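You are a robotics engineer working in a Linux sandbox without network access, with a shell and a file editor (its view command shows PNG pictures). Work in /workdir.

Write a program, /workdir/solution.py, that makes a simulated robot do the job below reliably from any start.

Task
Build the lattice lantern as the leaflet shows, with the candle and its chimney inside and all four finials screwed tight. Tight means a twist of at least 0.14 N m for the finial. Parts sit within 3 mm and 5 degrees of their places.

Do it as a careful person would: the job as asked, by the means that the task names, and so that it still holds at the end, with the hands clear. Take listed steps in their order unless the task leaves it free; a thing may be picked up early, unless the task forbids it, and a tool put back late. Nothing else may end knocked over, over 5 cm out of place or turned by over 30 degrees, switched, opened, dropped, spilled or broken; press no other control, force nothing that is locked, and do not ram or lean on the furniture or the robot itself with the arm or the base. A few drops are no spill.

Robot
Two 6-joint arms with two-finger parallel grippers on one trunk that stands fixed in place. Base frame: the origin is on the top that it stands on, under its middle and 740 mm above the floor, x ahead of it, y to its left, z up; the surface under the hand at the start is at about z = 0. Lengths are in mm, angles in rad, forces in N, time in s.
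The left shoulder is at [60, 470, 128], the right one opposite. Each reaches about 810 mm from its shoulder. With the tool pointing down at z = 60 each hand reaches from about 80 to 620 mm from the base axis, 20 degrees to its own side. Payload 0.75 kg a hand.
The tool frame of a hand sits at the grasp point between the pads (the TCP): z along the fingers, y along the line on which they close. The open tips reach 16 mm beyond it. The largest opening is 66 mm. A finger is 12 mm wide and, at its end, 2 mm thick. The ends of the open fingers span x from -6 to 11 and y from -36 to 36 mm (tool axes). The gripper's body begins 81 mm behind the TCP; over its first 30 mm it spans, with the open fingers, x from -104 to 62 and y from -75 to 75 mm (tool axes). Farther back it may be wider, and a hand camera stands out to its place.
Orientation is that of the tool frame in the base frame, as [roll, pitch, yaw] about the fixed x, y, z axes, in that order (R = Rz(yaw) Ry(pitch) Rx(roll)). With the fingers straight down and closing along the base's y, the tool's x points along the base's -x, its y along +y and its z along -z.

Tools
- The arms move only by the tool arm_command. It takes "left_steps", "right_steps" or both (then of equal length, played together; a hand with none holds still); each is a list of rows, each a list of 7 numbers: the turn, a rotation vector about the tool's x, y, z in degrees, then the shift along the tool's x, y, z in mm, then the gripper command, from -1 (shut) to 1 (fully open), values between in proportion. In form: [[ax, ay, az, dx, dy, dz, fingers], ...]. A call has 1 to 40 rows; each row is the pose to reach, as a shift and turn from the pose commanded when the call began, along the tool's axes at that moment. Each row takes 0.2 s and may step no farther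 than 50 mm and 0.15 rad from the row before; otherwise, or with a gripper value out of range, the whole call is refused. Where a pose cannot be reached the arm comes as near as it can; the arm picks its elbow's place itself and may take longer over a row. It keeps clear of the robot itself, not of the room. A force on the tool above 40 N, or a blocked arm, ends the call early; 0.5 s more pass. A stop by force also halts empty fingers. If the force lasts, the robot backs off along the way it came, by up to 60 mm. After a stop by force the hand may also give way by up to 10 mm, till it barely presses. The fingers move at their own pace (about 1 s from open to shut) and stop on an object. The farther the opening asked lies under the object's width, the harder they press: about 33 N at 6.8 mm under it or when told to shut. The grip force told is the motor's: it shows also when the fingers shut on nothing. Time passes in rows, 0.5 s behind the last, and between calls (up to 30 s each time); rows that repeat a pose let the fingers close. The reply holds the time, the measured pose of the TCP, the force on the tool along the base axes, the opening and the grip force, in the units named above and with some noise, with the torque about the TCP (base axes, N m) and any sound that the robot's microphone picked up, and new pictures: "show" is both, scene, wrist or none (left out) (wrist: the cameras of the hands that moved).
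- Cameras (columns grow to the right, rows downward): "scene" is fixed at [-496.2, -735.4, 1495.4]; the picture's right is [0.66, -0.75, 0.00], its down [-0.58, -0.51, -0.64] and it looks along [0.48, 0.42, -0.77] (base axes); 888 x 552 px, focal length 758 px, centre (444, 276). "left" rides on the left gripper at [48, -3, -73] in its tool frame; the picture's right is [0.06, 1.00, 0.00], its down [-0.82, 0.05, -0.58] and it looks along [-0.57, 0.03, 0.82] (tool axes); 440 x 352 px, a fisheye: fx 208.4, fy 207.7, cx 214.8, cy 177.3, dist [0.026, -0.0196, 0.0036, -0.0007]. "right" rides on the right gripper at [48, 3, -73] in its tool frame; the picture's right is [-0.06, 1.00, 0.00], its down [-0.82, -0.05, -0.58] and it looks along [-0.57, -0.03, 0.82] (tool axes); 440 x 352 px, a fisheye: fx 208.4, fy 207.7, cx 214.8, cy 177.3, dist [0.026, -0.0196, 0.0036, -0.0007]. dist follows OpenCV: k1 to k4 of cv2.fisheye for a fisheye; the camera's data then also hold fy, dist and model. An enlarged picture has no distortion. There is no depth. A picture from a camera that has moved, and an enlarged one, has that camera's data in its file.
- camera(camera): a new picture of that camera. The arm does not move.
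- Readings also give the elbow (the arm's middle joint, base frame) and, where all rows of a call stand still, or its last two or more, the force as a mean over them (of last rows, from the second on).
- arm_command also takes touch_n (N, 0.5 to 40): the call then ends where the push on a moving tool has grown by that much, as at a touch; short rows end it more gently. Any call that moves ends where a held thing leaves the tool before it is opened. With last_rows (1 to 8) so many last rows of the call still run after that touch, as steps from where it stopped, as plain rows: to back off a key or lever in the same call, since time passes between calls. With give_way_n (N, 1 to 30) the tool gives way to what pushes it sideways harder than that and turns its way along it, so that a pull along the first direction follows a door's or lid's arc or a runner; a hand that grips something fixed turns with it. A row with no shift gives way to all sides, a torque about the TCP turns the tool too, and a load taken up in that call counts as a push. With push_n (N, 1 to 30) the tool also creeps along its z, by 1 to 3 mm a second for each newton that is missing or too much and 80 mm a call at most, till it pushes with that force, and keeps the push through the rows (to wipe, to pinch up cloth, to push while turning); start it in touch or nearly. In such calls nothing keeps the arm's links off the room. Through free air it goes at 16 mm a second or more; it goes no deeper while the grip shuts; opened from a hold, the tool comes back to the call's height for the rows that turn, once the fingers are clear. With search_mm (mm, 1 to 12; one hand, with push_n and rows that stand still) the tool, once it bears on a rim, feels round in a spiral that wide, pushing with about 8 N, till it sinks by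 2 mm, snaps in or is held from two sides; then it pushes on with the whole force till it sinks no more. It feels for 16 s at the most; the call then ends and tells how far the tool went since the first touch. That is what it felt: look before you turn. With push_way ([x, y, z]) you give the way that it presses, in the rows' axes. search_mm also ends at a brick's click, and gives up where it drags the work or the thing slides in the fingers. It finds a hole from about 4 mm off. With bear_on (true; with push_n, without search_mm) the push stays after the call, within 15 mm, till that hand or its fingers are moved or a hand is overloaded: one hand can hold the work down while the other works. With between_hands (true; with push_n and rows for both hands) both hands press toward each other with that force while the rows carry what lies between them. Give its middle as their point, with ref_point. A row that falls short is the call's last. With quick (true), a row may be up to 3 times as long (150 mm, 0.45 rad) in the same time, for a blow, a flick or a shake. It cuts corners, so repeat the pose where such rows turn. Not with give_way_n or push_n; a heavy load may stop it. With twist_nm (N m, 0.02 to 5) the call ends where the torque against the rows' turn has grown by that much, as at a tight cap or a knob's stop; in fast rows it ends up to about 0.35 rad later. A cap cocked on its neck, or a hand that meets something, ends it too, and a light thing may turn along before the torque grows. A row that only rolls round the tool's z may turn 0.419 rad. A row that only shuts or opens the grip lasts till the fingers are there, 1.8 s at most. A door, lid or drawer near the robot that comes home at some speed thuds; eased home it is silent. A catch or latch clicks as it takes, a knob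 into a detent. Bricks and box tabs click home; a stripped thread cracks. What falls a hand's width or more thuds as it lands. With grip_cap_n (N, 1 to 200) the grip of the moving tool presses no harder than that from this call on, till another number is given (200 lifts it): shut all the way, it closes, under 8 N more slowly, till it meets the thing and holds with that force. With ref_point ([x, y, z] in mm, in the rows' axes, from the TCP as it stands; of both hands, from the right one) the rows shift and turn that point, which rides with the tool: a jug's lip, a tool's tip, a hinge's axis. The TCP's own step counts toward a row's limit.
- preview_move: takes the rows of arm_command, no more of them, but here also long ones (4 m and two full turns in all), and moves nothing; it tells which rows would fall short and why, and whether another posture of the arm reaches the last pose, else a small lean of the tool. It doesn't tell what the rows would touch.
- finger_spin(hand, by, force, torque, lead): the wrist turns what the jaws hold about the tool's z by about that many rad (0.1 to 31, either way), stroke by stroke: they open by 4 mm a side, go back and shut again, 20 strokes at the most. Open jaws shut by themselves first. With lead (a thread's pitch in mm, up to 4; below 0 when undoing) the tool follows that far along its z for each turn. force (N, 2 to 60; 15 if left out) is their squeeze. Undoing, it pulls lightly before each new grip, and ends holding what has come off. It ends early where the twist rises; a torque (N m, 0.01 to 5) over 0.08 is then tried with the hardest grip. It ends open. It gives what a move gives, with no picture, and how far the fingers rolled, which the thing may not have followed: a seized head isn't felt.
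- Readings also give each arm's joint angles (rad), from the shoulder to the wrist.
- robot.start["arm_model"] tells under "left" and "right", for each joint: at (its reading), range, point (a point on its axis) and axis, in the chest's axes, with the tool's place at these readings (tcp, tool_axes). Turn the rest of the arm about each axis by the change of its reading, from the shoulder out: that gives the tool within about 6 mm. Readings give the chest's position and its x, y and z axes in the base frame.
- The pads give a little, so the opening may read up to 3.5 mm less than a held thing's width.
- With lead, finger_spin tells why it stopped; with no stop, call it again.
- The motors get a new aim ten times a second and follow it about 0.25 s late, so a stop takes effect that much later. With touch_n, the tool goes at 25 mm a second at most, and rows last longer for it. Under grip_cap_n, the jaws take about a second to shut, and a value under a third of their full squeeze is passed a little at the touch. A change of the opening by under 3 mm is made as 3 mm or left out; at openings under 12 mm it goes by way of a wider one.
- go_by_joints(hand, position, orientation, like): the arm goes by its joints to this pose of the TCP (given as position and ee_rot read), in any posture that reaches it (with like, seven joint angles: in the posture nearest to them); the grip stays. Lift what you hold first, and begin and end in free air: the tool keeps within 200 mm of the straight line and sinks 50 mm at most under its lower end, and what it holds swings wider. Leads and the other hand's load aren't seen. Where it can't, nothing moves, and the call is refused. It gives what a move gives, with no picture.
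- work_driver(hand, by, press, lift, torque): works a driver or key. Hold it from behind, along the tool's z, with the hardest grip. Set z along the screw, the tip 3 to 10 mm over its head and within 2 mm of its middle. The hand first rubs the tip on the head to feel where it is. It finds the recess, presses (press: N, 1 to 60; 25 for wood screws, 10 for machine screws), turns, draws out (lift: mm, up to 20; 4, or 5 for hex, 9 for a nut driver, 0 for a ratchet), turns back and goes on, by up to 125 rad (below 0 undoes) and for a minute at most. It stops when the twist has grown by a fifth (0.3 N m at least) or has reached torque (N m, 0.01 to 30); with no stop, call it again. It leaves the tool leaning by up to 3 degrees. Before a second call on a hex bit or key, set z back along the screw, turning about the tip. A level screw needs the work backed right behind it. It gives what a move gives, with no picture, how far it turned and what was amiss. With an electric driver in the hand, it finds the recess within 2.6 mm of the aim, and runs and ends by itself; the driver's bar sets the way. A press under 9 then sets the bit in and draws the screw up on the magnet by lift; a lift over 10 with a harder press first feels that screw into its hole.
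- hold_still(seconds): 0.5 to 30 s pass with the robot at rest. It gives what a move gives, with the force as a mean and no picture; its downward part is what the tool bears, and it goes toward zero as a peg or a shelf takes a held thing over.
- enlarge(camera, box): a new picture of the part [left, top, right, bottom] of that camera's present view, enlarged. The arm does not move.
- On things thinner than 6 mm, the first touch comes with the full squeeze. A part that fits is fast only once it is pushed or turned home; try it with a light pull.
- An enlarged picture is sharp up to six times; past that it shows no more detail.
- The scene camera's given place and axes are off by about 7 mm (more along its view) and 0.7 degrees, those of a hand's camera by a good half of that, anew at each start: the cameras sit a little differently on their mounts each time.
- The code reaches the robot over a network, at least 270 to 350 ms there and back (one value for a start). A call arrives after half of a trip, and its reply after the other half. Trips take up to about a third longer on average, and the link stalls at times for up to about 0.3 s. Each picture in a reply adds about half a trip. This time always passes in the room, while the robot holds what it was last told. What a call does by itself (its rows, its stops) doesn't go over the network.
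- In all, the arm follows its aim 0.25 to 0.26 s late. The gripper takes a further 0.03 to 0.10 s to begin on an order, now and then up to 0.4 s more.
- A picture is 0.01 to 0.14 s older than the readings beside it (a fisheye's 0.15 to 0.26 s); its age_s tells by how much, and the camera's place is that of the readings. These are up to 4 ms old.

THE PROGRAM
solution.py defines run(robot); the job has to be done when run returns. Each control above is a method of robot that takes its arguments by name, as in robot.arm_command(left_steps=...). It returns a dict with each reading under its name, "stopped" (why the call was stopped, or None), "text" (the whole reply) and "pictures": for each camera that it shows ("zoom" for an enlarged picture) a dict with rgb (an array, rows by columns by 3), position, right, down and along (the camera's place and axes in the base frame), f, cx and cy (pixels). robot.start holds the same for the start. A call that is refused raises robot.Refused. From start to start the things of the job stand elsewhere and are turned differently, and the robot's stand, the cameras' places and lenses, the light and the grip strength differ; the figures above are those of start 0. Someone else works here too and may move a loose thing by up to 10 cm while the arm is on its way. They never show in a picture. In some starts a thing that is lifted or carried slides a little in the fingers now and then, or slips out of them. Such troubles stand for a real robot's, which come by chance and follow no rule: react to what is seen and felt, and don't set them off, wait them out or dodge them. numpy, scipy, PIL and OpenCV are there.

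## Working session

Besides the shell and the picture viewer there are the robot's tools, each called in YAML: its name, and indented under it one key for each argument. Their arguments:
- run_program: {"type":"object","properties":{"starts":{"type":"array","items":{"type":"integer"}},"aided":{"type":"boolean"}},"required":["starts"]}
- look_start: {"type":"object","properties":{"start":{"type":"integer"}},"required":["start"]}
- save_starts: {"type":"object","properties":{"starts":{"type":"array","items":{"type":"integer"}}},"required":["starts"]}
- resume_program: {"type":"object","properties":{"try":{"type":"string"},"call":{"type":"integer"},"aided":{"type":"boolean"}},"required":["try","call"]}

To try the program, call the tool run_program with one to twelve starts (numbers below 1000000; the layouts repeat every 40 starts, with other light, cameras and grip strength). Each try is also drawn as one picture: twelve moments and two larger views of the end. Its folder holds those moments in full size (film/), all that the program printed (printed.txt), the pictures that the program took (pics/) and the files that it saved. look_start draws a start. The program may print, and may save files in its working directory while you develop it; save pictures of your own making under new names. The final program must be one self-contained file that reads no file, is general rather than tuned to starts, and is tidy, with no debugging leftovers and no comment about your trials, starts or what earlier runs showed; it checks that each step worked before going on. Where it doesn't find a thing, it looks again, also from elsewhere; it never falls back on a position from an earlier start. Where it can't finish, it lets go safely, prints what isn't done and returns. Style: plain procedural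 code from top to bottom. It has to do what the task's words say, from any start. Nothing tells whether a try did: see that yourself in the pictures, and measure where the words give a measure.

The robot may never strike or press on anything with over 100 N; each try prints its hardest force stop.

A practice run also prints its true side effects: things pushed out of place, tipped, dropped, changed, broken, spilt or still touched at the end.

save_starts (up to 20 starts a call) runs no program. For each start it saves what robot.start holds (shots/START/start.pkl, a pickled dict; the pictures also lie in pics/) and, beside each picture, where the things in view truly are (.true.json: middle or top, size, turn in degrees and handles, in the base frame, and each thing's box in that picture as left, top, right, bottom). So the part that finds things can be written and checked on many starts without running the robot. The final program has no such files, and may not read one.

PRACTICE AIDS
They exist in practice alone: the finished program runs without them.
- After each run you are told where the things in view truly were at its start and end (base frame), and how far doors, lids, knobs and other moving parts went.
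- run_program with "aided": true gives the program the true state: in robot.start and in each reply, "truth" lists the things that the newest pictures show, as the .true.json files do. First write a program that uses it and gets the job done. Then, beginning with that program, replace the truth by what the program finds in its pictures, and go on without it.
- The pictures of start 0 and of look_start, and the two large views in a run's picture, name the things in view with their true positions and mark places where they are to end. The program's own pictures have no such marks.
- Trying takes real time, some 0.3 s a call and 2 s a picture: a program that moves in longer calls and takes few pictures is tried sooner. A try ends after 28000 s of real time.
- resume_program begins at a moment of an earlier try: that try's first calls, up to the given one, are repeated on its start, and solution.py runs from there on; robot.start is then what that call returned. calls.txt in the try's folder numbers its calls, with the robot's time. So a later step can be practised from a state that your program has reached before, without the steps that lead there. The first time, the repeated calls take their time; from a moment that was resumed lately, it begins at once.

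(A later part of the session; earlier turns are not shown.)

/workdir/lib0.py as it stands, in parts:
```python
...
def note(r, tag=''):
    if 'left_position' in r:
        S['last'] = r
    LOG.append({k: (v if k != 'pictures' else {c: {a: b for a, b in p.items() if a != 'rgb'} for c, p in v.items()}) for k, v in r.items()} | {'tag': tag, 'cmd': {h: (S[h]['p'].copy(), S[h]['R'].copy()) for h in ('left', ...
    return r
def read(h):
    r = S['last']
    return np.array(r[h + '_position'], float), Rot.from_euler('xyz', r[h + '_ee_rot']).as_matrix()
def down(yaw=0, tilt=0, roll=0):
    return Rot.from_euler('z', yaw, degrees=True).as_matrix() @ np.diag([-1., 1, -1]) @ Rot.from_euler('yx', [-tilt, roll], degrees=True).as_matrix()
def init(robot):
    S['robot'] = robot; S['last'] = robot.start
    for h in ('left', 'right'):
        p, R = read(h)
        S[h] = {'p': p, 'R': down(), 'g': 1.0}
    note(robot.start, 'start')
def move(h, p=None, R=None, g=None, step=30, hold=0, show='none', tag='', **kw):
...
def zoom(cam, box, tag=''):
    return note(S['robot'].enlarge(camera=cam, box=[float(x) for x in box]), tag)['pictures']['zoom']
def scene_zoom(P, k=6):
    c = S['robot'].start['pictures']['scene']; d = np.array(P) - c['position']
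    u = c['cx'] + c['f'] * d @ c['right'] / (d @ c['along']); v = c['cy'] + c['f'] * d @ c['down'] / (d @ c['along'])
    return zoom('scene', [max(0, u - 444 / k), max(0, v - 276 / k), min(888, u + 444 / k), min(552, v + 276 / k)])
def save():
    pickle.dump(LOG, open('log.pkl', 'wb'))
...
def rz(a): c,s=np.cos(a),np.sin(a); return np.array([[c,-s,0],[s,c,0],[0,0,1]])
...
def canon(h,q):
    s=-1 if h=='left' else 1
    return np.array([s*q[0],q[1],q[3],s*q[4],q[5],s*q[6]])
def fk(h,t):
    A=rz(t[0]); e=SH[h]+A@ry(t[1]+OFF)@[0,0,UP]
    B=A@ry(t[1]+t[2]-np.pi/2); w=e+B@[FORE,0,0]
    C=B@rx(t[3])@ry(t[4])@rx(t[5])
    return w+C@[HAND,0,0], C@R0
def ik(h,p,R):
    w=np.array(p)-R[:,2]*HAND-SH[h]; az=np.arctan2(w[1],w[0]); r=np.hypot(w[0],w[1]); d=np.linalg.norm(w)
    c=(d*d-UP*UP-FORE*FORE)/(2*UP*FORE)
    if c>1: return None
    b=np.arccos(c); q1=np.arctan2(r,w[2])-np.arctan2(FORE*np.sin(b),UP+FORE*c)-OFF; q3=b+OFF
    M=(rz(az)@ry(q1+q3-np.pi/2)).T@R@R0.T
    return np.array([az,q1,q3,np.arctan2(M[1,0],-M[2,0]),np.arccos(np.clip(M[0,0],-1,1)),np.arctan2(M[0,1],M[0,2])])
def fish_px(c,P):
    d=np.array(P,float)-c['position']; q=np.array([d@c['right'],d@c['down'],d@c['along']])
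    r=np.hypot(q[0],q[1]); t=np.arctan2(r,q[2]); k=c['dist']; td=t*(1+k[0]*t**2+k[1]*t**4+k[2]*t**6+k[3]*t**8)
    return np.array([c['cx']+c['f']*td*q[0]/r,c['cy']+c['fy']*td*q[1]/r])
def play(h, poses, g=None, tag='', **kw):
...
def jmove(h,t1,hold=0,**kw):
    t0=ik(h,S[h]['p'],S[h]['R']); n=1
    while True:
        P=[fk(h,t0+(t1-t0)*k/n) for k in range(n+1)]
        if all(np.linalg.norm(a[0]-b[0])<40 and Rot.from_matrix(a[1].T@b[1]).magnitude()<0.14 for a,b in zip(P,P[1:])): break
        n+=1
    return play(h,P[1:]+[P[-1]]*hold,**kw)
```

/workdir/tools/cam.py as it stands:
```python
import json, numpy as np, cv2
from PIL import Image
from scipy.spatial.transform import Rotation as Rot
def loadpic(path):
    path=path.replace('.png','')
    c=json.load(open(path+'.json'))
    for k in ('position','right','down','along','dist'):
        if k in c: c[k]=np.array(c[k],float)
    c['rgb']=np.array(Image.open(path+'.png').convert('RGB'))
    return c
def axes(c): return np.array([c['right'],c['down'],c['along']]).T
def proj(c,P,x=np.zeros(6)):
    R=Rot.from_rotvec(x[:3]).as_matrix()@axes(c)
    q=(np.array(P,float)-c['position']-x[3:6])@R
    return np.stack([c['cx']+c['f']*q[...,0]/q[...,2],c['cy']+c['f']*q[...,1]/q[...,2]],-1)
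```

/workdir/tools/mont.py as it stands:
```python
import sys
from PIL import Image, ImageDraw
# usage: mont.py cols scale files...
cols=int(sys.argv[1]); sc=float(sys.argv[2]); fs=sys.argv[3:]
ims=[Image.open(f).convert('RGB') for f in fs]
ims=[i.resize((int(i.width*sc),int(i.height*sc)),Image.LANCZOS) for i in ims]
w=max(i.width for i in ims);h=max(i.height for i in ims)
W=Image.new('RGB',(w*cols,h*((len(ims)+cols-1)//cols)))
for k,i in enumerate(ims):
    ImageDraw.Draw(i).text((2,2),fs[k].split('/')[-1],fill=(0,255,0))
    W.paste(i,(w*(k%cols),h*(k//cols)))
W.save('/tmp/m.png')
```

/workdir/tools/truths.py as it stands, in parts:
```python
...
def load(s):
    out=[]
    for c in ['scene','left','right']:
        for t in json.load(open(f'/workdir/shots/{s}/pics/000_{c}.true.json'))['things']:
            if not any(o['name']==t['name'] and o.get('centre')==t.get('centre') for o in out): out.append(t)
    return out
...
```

```bash
cd /workdir; ls runs; paste <(grep '[a-z]' runs/007_start0/printed.txt) <(grep '[a-z]' runs/00?_start2/printed.txt)
```

```text
003_start1
004_start1
005_start1
006_start1
007_start0
007_start2
left 0 2.3 2.0 2.3 4.8 5.9 5.9 -3.0 1.0 -5.0	left 0 2.3 2.4 3.8 4.1 5.1 5.1 -2.0 3.0 -6.0
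left 0 5.4 3.5 1.8 1.8 1.9 1.9 3.0 -8.0 3.0	left 0 1.3 1.3 2.5 2.8 0.3 0.3 8.0 -17.0 8.0
left 0 6.4 3.1 3.8 3.2 2.9 3.0 9.0 -14.0 6.0	left 0 4.1 2.9 2.4 2.4 2.8 2.8 0.0 -2.0 2.0
left 1 1.9 1.9 2.6 2.5 1.7 1.6 -3.0 2.0 -1.0	left 1 2.3 1.2 0.7 0.4 1.1 1.1 -2.0 4.0 -4.0
left 1 1.7 1.0 2.2 0.6 1.3 1.3 -3.0 6.0 -3.0	left 1 12.0 1.2 5.0 1.6 2.1 2.1 7.0 -11.0 6.0
left 1 10.4 1.8 0.9 2.6 0.6 0.6 1.0 -4.0 -2.0	left 1 5.3 2.3 0.6 0.5 1.0 1.0 2.0 -2.0 2.0
left 2 3.5 0.7 1.7 3.7 1.3 1.3 3.0 -4.0 3.0	left 2 5.3 0.6 0.8 1.4 3.1 3.1 -1.0 1.0 -3.0
left 2 2.0 2.6 1.3 1.7 1.3 1.1 1.0 -4.0 -0.0	left 2 6.8 1.7 1.6 3.1 2.0 2.0 1.0 -1.0 -1.0
left 2 2.4 0.7 1.0 0.6 0.8 0.8 3.0 -5.0 4.0	left 2 8.7 0.9 0.8 0.9 1.2 1.2 -1.0 3.0 -6.0
left 3 11.5 2.0 2.3 2.9 3.7 3.7 2.0 -7.0 5.0	left 3 4.0 5.1 1.5 1.6 2.0 2.0 -0.0 -3.0 -1.0
left 3 6.1 1.5 0.8 1.8 1.4 1.4 1.0 -4.0 1.0	left 3 10.6 1.0 2.2 1.8 0.6 0.6 6.0 -11.0 6.0
left 3 0.9 1.1 5.0 3.4 2.6 2.6 6.0 -12.0 7.0	left 3 8.5 2.1 0.9 2.2 1.1 1.1 -3.0 3.0 -6.0
right 0 2.5 2.2 2.1 5.0 5.7 5.7 -2.0 -4.0 -8.0	right 0 0.9 1.1 1.1 1.2 1.1 1.1 3.0 3.0 5.0
right 0 2.0 2.0 1.1 1.2 1.2 1.2 4.0 6.0 6.0	right 0 0.8 0.9 0.8 0.8 0.8 0.8 -0.0 1.0 5.0
right 0 3.9 2.3 2.4 2.7 1.1 1.1 8.0 14.0 8.0	right 0 0.9 1.3 1.4 1.3 3.1 3.1 6.0 8.0 7.0
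right 1 2.9 2.6 1.6 0.4 1.7 1.7 -2.0 -4.0 -3.0	right 1 11.8 3.2 2.7 0.8 0.9 0.8 4.0 8.0 1.0
right 1 11.4 0.9 0.9 0.4 0.7 0.8 0.0 0.0 -5.0	right 1 10.7 1.8 1.4 0.6 0.8 0.9 -1.0 -1.0 -6.0
right 1 9.2 3.5 1.5 2.7 1.0 1.0 2.0 4.0 0.0	right 1 10.5 3.3 2.7 2.0 1.2 1.2 2.0 1.0 -4.0
right 2 2.4 1.7 1.2 1.5 1.7 1.7 0.0 -0.0 -2.0	right 2 7.1 1.9 1.6 2.0 3.1 3.1 2.0 4.0 2.0
right 2 5.4 0.5 1.4 2.4 1.6 1.6 4.0 6.0 3.0	right 2 6.3 4.5 4.0 4.2 2.1 3.0 6.0 11.0 6.0
right 2 4.4 1.7 0.9 2.6 1.8 1.8 -6.0 -9.0 -9.0	right 2 1.0 1.0 6.6 5.8 4.0 4.0 2.0 3.0 0.0
right 3 3.6 2.5 2.1 2.4 2.1 2.1 -0.0 -2.0 -3.0	right 3 8.8 2.0 1.3 0.6 0.4 0.4 8.0 12.0 7.0
right 3 9.3 1.3 0.9 1.7 1.6 1.6 -0.0 -2.0 -4.0	right 3 5.3 2.5 3.7 1.5 0.6 0.6 2.0 1.0 -1.0
right 3 5.3 4.3 4.4 1.3 2.7 2.7 0.0 0.0 -1.0	right 3 9.8 1.4 3.0 0.8 1.7 1.7 2.0 5.0 2.0
```

```bash
cd /workdir; cat lib0.py > solution.py; cat >> solution.py <<'E'
def run(robot):
    init(robot)
    jmove('right',ik('right',[300,-480,260],down(0,10)))
    h='left'
    t=ik(h,[320,30,260],down(-55,30))
    jmove(h,t)
    for j in range(6):
        for d in [3]*10+[-3]*20+[3]*10+([25,0,-25,0,-25,0,25,0] if j<3 else []):
            t[j]+=d*1e-3
            play(h,[fk(h,t)],tag=f'j{j}')
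    save()
E
cat > tools/sysid.py <<'E'
import pickle,sys,cv2
exec(open('/workdir/lib0.py').read())
L=[r for r in pickle.load(open(sys.argv[1]+'/log.pkl','rb')) if r['tag'].startswith('j')]
h='left'
T=np.array([ik(h,np.array(r[h+'_position']),Rot.from_euler('xyz',r[h+'_ee_rot']).as_matrix()) for r in L]);C=np.array([ik(h,*r['cmd'][h]) for r in L])
Q=np.array([canon(h,r[h+'_joint angles']) for r in L])
T=(T-C[0])*1e3;Q=(Q-C[0])*1e3;C=(C-C[0])*1e3
im=np.full((1200,1700,3),255,np.uint8); dx=1700/len(L)
for j in range(6):
    y0=100+200*j
    for v in range(-40,41,10): cv2.line(im,(0,y0-int(v*2.4)),(1700,y0-int(v*2.4)),(225,225,225) if v else (150,150,150))
    for A,col in ((C,(255,0,0)),(Q,(0,190,0)),(T,(0,0,255))):
        cv2.polylines(im,[np.int32(np.c_[np.arange(len(L))*dx,y0-A[:,j]*2.4])],False,col,1,cv2.LINE_AA)
cv2.imwrite('/tmp/m.png',im)
E
```

```text
(no output)
```

run_program:
  starts: [2]
  aided: true

```text
start 2: the program ran to its end; ended at 293 s after 266 calls; force stops 0; side effects: none; picture: runs/008_start2/film.png
truly, at the start (base frame, mm): grooved post middle [380.0, 325.0, 75.0], turned -90.0 degrees; lattice panel middle [240.0, 295.0, 71.0], turned 0.0 degrees; grooved post middle [380.0, 270.0, 75.0], turned -90.0 degrees; lattice panel middle [240.0, 250.0, 71.0], turned 0.0 degrees; grooved post middle [380.0, 215.0, 75.0], turned -90.0 degrees; lattice panel middle [240.0, 205.0, 71.0], turned 0.0 degrees; grooved post middle [380.0, 160.0, 75.0], turned -90.0 degrees; lattice panel middle [240.0, 160.0, 71.0], turned 0.0 degrees; candle cup middle [201.0, -238.0, 21.0], turned 58.0 degrees; pillar candle middle [347.0, -424.0, 16.0], turned -3.0 degrees; chimney middle [301.0, -295.0, 65.0], turned -114.0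 degrees; top frame middle [336.0, -166.0, 18.0], turned 93.0 degrees; copper hood middle [435.0, -375.0, 36.0], turned -103.0 degrees; finial middle [188.0, -80.0, 21.0], turned -174.0 degrees; finial middle [205.0, 55.0, 21.0], turned -142.0 degrees; finial middle [138.0, 14.0, 9.0], turned -146.0 degrees
truly, at the end (base frame, mm): grooved post middle [380.0, 325.0, 75.0], turned -90.0 degrees; lattice panel middle [240.0, 295.0, 71.0], turned 0.0 degrees; grooved post middle [380.0, 270.0, 75.0], turned -90.0 degrees; lattice panel middle [240.0, 250.0, 71.0], turned 0.0 degrees; grooved post middle [380.0, 215.0, 75.0], turned -90.0 degrees; lattice panel middle [240.0, 205.0, 71.0], turned 0.0 degrees; grooved post middle [380.0, 160.0, 75.0], turned -90.0 degrees; lattice panel middle [240.0, 160.0, 71.0], turned 0.0 degrees; candle cup middle [201.0, -238.0, 21.0], turned 58.0 degrees; pillar candle middle [347.0, -424.0, 16.0], turned -3.0 degrees; chimney middle [301.0, -295.0, 65.0], turned -114.0 degrees; top frame middle [336.0, -166.0, 18.0], turned 93.0 degrees; copper hood middle [435.0, -375.0, 36.0], turned -103.0 degrees; finial middle [188.0, -80.0, 21.0], turned -174.0 degrees; finial middle [205.0, 55.0, 21.0], turned -142.0 degrees; finial middle [138.0, 14.0, 9.0], turned -146.0 degrees
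```

```bash
cd /workdir; python3 tools/sysid.py runs/008_start2
```

```text
(no output)
```

View /tmp/m.png

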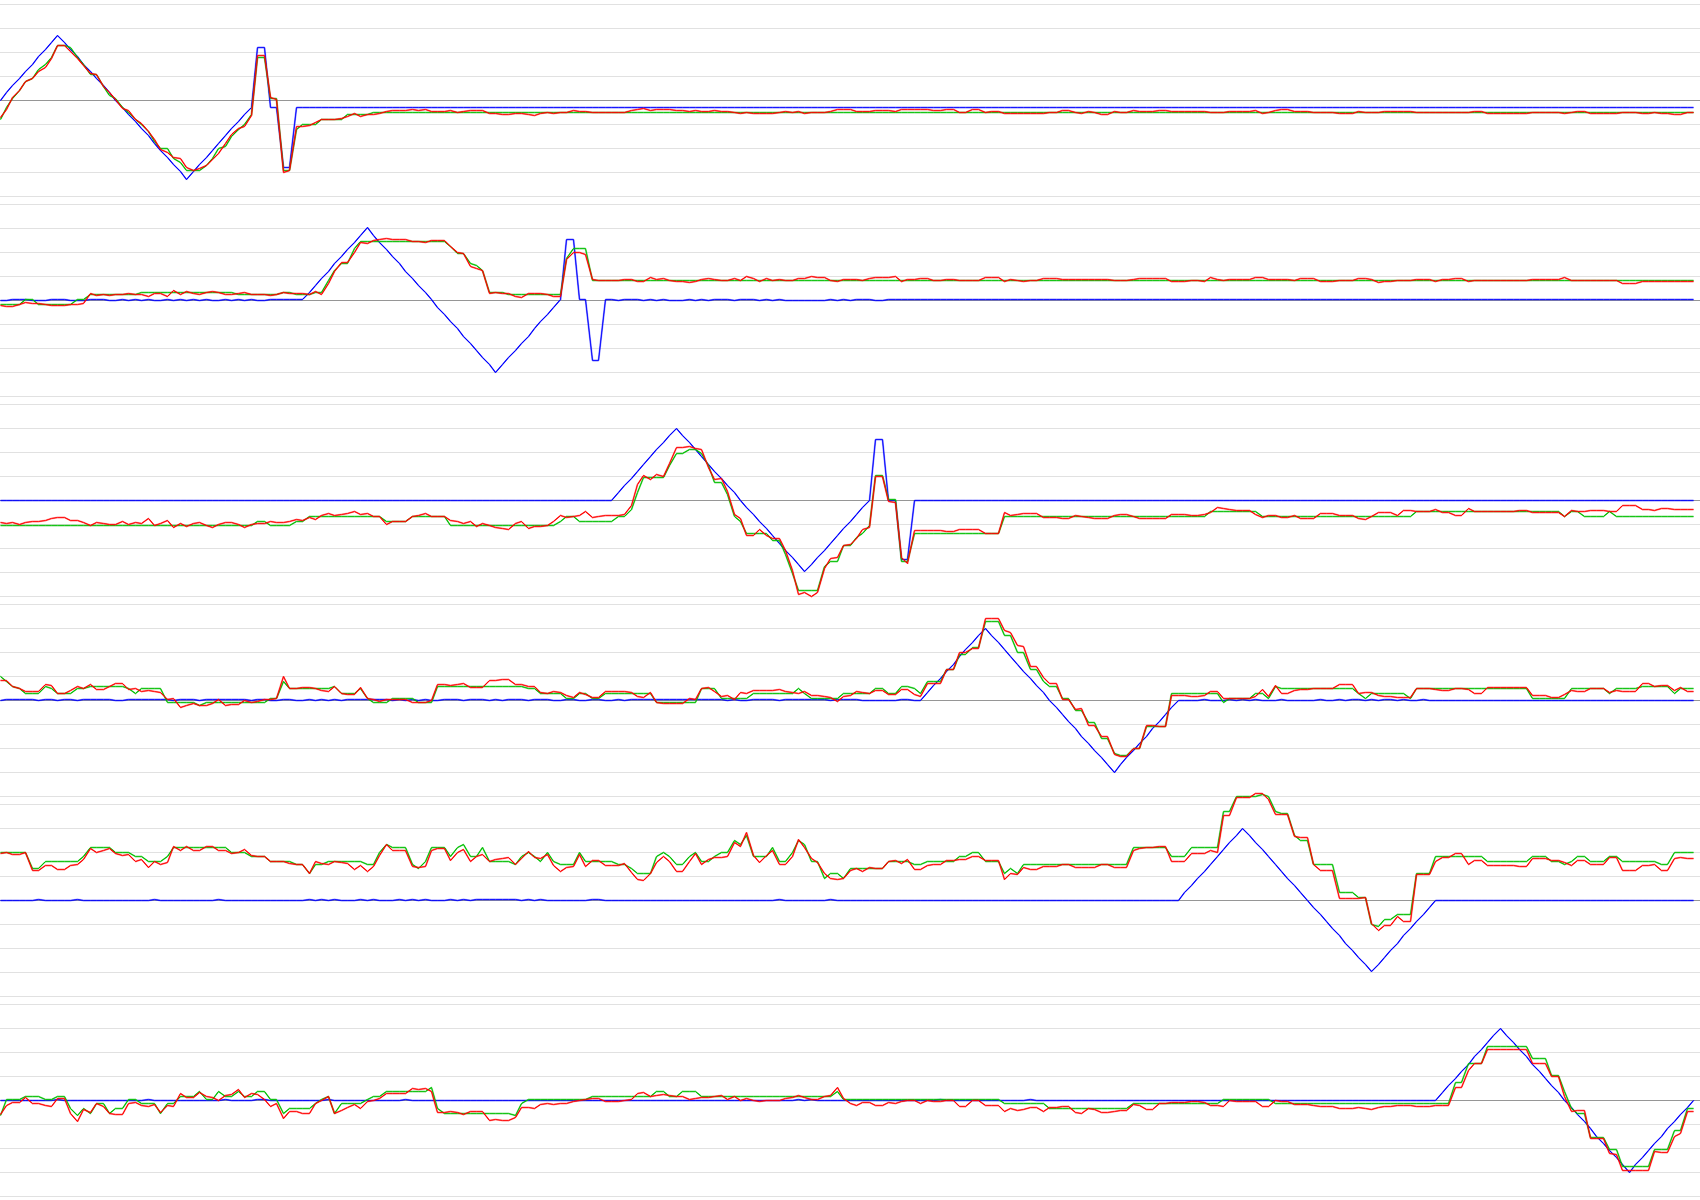

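```bash
cd /workdir
mkdir -p src; cat > src/a_math.py <<'E'
import cv2
import numpy as np
from scipy.optimize import least_squares
from scipy.spatial.transform import Rotation

UP = np.array([0.0, 0.0, 1.0])
HANDS = ("left", "right")
SIDE = {"left": 1, "right": -1}
OTHER = {"left": "right", "right": "left"}
CORNERS = ((1, 1), (-1, 1), (-1, -1), (1, -1))


# ---------------------------------------------------------------- poses (4 x 4 matrices, mm and rad)

def unit(v):
    v = np.asarray(v, float)
    return v / (np.linalg.norm(v, axis=-1, keepdims=True) + 1e-12)


def length(v):
    return np.linalg.norm(v, axis=-1)


def pose(place=(0, 0, 0), axes=None):
    T = np.eye(4)
    T[:3, 3] = place
    if axes is not None:
        T[:3, :3] = axes
    return T


def shift(x=0.0, y=0.0, z=0.0):
    return pose((x, y, z))


def turn(x=0.0, y=0.0, z=0.0):
    return pose(axes=cv2.Rodrigues(np.array([x, y, z], float))[0])


def inverse(T):
    return pose(-T[:3, 3] @ T[:3, :3], T[:3, :3].T)


def apply(T, points):
    return np.asarray(points, float) @ T[:3, :3].T + T[:3, 3]


def nudged(T, step):
    """T shifted by step[:3] and turned about its own origin by step[3:], both along the base axes."""
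    return pose(T[:3, 3] + step[:3], turn(*step[3:])[:3, :3] @ T[:3, :3])


def difference(A, B):
    """The step that nudges B to A."""
    return np.r_[A[:3, 3] - B[:3, 3], Rotation.from_matrix(A[:3, :3] @ B[:3, :3].T).as_rotvec()]


def yaw_of(T):
    return np.arctan2(T[1, 0] - T[0, 1], T[0, 0] + T[1, 1])


def lean_of(T):
    return np.arccos(np.clip(T[2, 2], -1, 1))
E
cat > /tmp/t1.py <<'E'
import sys,glob,json,pickle
exec(open('/workdir/src/a_math.py').read())
sys.path.insert(0,'/workdir/tools')
from cam import loadpic
fs=sorted(glob.glob('/workdir/runs/007_start2/pics/*.png'))
print([f.split('/')[-1] for f in fs[:12]])
import subprocess
z=[f for f in fs if 'zoom' in f]
subprocess.run(['python3','/workdir/tools/mont.py','4','1']+z[1:5]+z[25:29])
E
python3 /tmp/t1.py
```

```text
['000_left.png', '000_right.png', '000_scene.png', '004_scene.png', '005_zoom.png', '009_left.png', '010_zoom.png', '012_left.png', '014_zoom.png', '018_left.png', '019_zoom.png', '022_left.png']
```

View /tmp/m.png

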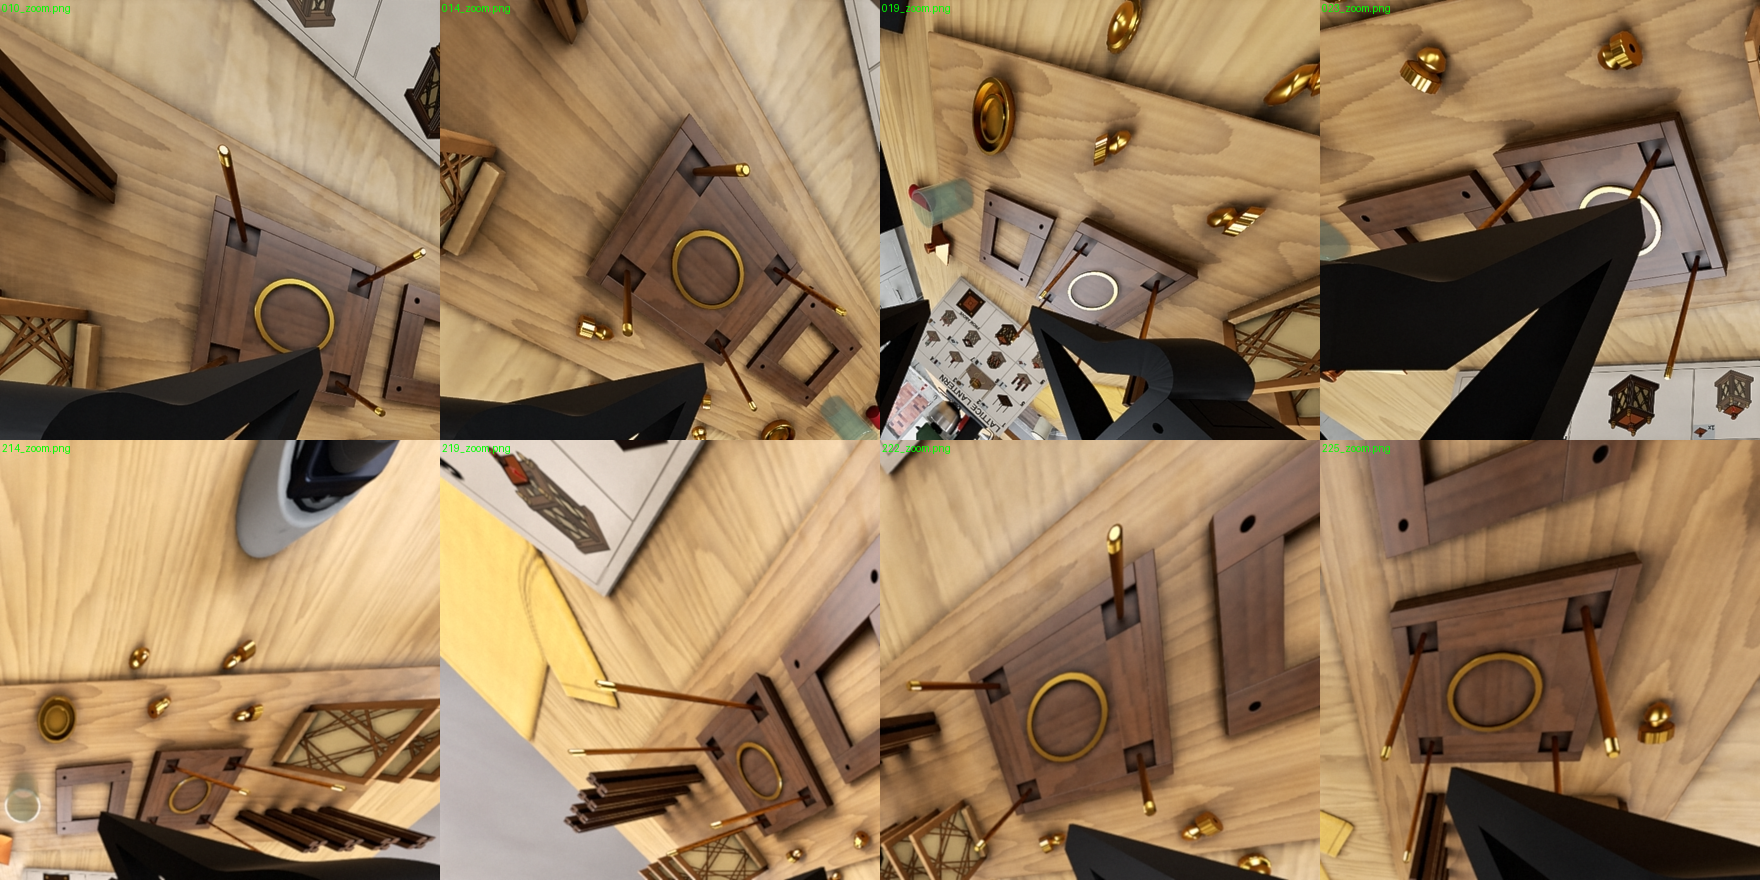

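```bash
cd /workdir; cat lib0.py > solution.py; cat >> solution.py <<'E'
def aim(h,target,dist,az,tilt,spin=0):
    R=down(az,tilt)@rz(np.radians(spin))
    d=R@np.array([-0.2,0,0.98])
    return np.array(target)-d*dist-R@[48,0,-73],R
def wz(robot,h,P,half,tag):
    c=note(robot.camera(camera=h))['pictures'][h]; u,v=fish_px(c,P)
    zoom(h,np.clip([u-half,v-half,u+half,v+half],0,[440,352,440,352]),tag=tag)
def run(robot):
    init(robot)
    T=robot.start['truth']
    for h,s in (('left',1),('right',-1)):
        jmove(h,ik(h,[300,s*520,260],down(0,10)))
    post=min((t['centre'] for t in T if t['name']=='grooved post'),key=lambda c:c[1])
    B=np.array([post[0]-55,post[1]-150,30])
    for P in [B,B+[0,0,120],np.array(post)+[0,30,50],np.array(post)+[-140,20,40],np.array(post)+[-140,0,-50]]+[t['centre'] for t in T[8:]]:
        scene_zoom(P,6)
    h='right'
    c=robot.start['pictures']['scene']
    p=np.array([400,-150,330]); v=p-c['position']; v/=np.linalg.norm(v)
    z=np.array([.7,.7,0]); z-=v*(z@v); z/=np.linalg.norm(z)
    R=np.c_[v,np.cross(z,v),z]
    for a,g in ((0,1),(0,-1),(90,1),(-90,1),(170,1)):
        try:
            t=ik(h,p,R@rz(np.radians(a)))
            if abs(t[5])>3: t=ik(h,p,R@rz(np.radians(-a)))
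            jmove(h,t,g=g,hold=6); scene_zoom(p-z*70,3.5)
            zoom(h,[40,100,400,352])
        except Exception as e: print(e)
    save()
E
```

```text
(no output)
```

run_program:
  starts: [19,16]
  aided: true

```text
start 19: the program ran to its end; ended at 57 s after 34 calls; force stops 0; side effects: none; picture: runs/009_start19/film.png
truly, at the start (base frame, mm): grooved post middle [380.0, 325.0, 75.0], turned -90.0 degrees; lattice panel middle [240.0, 295.0, 71.0], turned 0.0 degrees; grooved post middle [380.0, 270.0, 75.0], turned -90.0 degrees; lattice panel middle [240.0, 250.0, 71.0], turned 0.0 degrees; grooved post middle [380.0, 215.0, 75.0], turned -90.0 degrees; lattice panel middle [240.0, 205.0, 71.0], turned 0.0 degrees; grooved post middle [380.0, 160.0, 75.0], turned -90.0 degrees; lattice panel middle [240.0, 160.0, 71.0], turned 0.0 degrees; candle cup middle [208.0, -150.0, 21.0], turned -73.0 degrees; pillar candle middle [206.0, -8.0, 42.0], turned -24.0 degrees; chimney middle [224.0, -348.0, 65.0], turned 95.0 degrees; top frame middle [360.0, -170.0, 18.0], turned -90.0 degrees; copper hood middle [366.0, -356.0, 38.0], turned 141.0 degrees; finial middle [135.0, 294.0, 15.0], turned -166.0 degrees; finial middle [216.0, 49.0, 21.0], turned 88.0 degrees; finial middle [435.0, 179.0, 21.0], turned -112.0 degrees
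truly, at the end (base frame, mm): grooved post middle [380.0, 325.0, 75.0], turned -90.0 degrees; lattice panel middle [240.0, 295.0, 71.0], turned 0.0 degrees; grooved post middle [380.0, 270.0, 75.0], turned -90.0 degrees; lattice panel middle [240.0, 250.0, 71.0], turned 0.0 degrees; grooved post middle [380.0, 215.0, 75.0], turned -90.0 degrees; lattice panel middle [240.0, 205.0, 71.0], turned 0.0 degrees; grooved post middle [380.0, 160.0, 75.0], turned -90.0 degrees; lattice panel middle [240.0, 160.0, 71.0], turned 0.0 degrees; candle cup middle [208.0, -150.0, 21.0], turned -73.0 degrees; pillar candle middle [206.0, -8.0, 42.0], turned -24.0 degrees; chimney middle [224.0, -348.0, 65.0], turned 95.0 degrees; top frame middle [360.0, -170.0, 18.0], turned -90.0 degrees; copper hood middle [366.0, -356.0, 38.0], turned 141.0 degrees; finial middle [135.0, 294.0, 15.0], turned -166.0 degrees; finial middle [216.0, 49.0, 21.0], turned 88.0 degrees; finial middle [435.0, 179.0, 21.0], turned -112.0 degrees

start 16: the program ran to its end; ended at 56 s after 34 calls; force stops 0; side effects: none; picture: runs/009_start16/film.png
truly, at the start (base frame, mm): grooved post middle [380.0, 325.0, 75.0], turned -90.0 degrees; lattice panel middle [240.0, 295.0, 71.0], turned 0.0 degrees; grooved post middle [380.0, 270.0, 75.0], turned -90.0 degrees; lattice panel middle [240.0, 250.0, 71.0], turned 0.0 degrees; grooved post middle [380.0, 215.0, 75.0], turned -90.0 degrees; lattice panel middle [240.0, 205.0, 71.0], turned 0.0 degrees; grooved post middle [380.0, 160.0, 75.0], turned -90.0 degrees; lattice panel middle [240.0, 160.0, 71.0], turned 0.0 degrees; candle cup middle [162.0, -138.0, 21.0], turned -28.0 degrees; pillar candle middle [444.0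, -308.0, 42.0], turned 25.0 degrees; chimney middle [174.0, -342.0, 65.0], turned 177.0 degrees; top frame middle [360.0, -170.0, 18.0], turned -90.0 degrees; copper hood middle [344.0, -383.0, 35.0], turned -156.0 degrees; finial middle [150.0, 69.0, 13.0], turned 175.0 degrees; finial middle [157.0, 6.0, 21.0], turned 164.0 degrees; finial middle [215.0, -219.0, 21.0], turned -155.0 degrees
truly, at the end (base frame, mm): grooved post middle [380.0, 325.0, 75.0], turned -90.0 degrees; lattice panel middle [240.0, 295.0, 71.0], turned 0.0 degrees; grooved post middle [380.0, 270.0, 75.0], turned -90.0 degrees; lattice panel middle [240.0, 250.0, 71.0], turned 0.0 degrees; grooved post middle [380.0, 215.0, 75.0], turned -90.0 degrees; lattice panel middle [240.0, 205.0, 71.0], turned 0.0 degrees; grooved post middle [380.0, 160.0, 75.0], turned -90.0 degrees; lattice panel middle [240.0, 160.0, 71.0], turned 0.0 degrees; candle cup middle [162.0, -138.0, 21.0], turned -28.0 degrees; pillar candle middle [444.0, -308.0, 42.0], turned 25.0 degrees; chimney middle [174.0, -342.0, 65.0], turned 177.0 degrees; top frame middle [360.0, -170.0, 18.0], turned -90.0 degrees; copper hood middle [344.0, -383.0, 35.0], turned -156.0 degrees; finial middle [150.0, 69.0, 13.0], turned 175.0 degrees; finial middle [157.0, 6.0, 21.0], turned 164.0 degrees; finial middle [215.0, -219.0, 21.0], turned -155.0 degrees
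```

```bash
cd /workdir; Z=(runs/009_start19/pics/*zoom.png); echo ${Z[@]##*/}; python3 tools/mont.py 2 0.9 ${Z[13]} ${Z[15]} ${Z[17]} ${Z[21]}
```

```text
004_zoom.png 005_zoom.png 006_zoom.png 007_zoom.png 008_zoom.png 009_zoom.png 010_zoom.png 011_zoom.png 012_zoom.png 013_zoom.png 015_zoom.png 016_zoom.png 017_zoom.png 023_zoom.png 024_zoom.png 026_zoom.png 027_zoom.png 031_zoom.png 033_zoom.png 037_zoom.png 038_zoom.png 041_zoom.png 042_zoom.png
```

View /tmp/m.png

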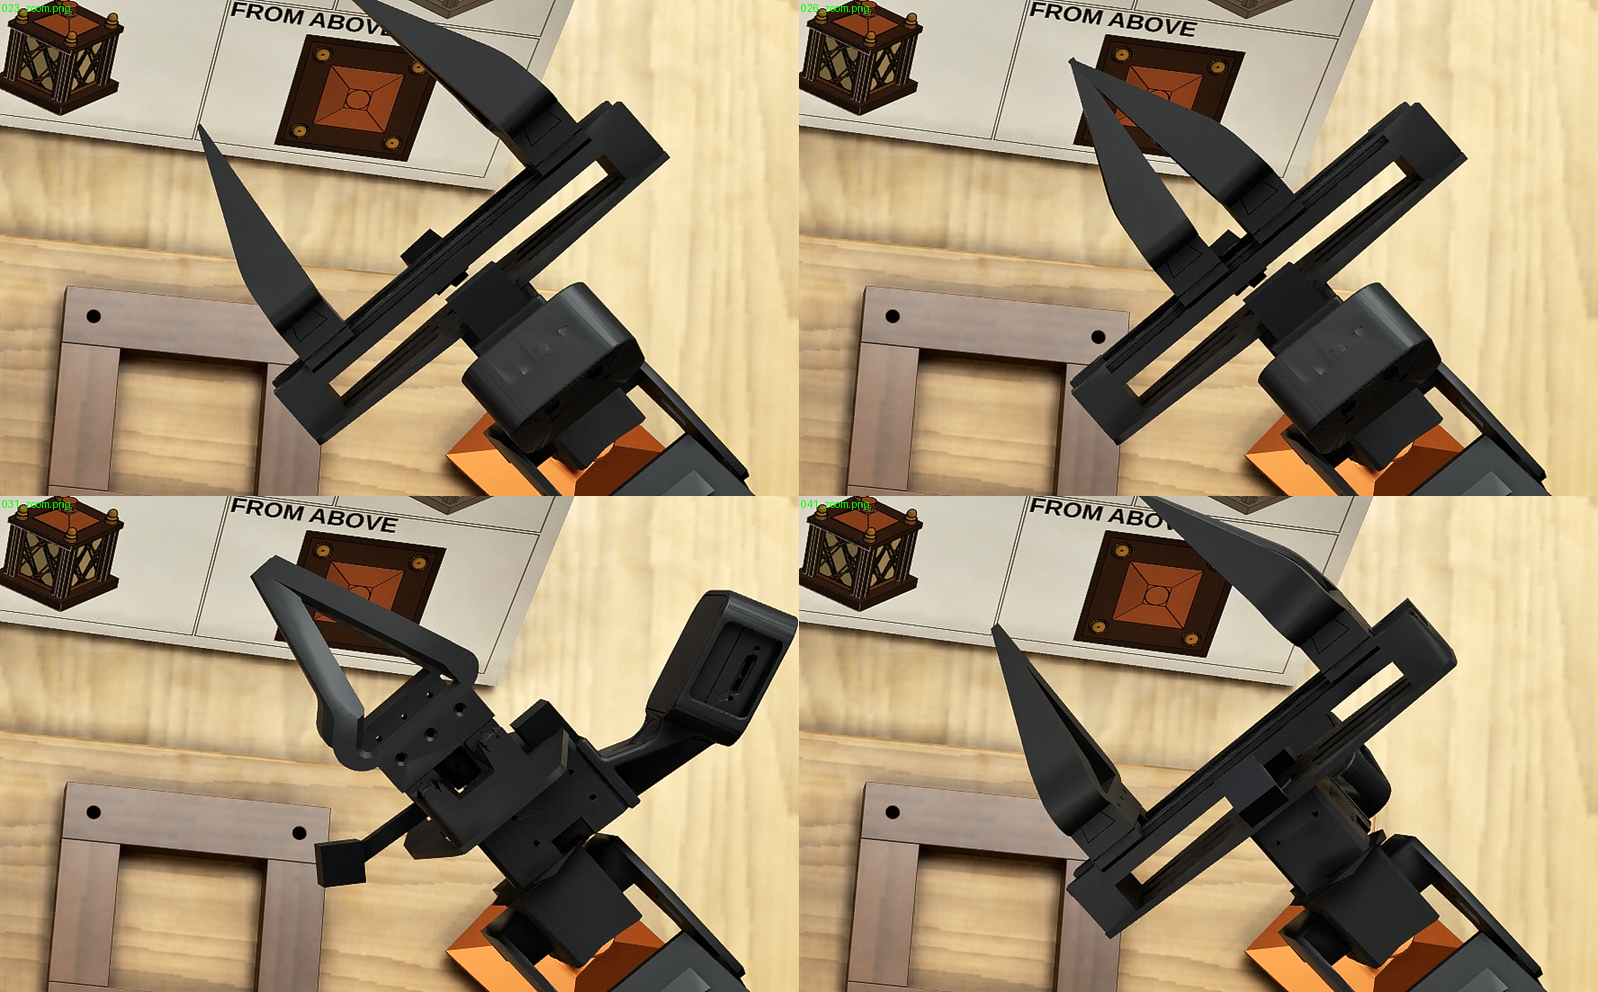

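```bash
cd /workdir; python3 - <<'E'
import cv2,numpy as np
def rect(f,tip,back,s,x0=0):
    im=cv2.imread(f); im=(255*(im/255.)**0.6).astype(np.uint8)
    tip=np.array(tip)/.9;back=np.array(back)/.9; z=(tip-back);z/=np.linalg.norm(z); y=np.array([-z[1],z[0]]); s=s/.9
    Y,Z=np.meshgrid(np.arange(-85,115,.25),np.arange(25,-150,-.25))
    m=tip+s*((Y-x0)[...,None]*y+(Z-16)[...,None]*z)
    o=cv2.remap(im,m[...,0].astype('f'),m[...,1].astype('f'),cv2.INTER_LINEAR); g=o.copy()
    for v in range(-80,115,10): cv2.line(g,((v+85)*4,0),((v+85)*4,700),(0,255,0)); cv2.putText(o,str(v),((v+85)*4-8,12),0,.4,(0,0,255))
    for v in range(20,-150,-10): cv2.line(g,(0,(25-v)*4),(800,(25-v)*4),(0,255,0)); cv2.putText(o,str(v),(0,(25-v)*4+4),0,.4,(0,0,255))
    return cv2.addWeighted(o,.75,g,.25,0)
a=rect('runs/009_start19/pics/026_zoom.png',(274,60),(444,242),2.96)
b=rect('runs/009_start19/pics/031_zoom.png',(263,70),(263+230,70+240),2.85,-2.5)
cv2.imwrite('/tmp/m1.png',np.hstack([a,b]))
E
Z=(runs/009_start16/pics/*zoom.png); Y=(runs/009_start19/pics/*zoom.png); python3 - ${Z[2]} ${Z[3]} ${Z[5]} ${Z[7]} ${Z[9]} ${Z[11]} ${Y[5]} ${Y[10]} <<'E'
import sys
from PIL import Image
W=Image.new('RGB',(1760,880))
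for k,f in enumerate(sys.argv[1:]):
    r=[220,250,180,220,160,110,130,80][k]
    W.paste(Image.open(f).crop((444-r,276-r,444+r,276+r)).resize((440,440),Image.LANCZOS),(440*(k%4),440*(k//4)))
W.save('/tmp/m.png')
E
```

```text
(no output)
```

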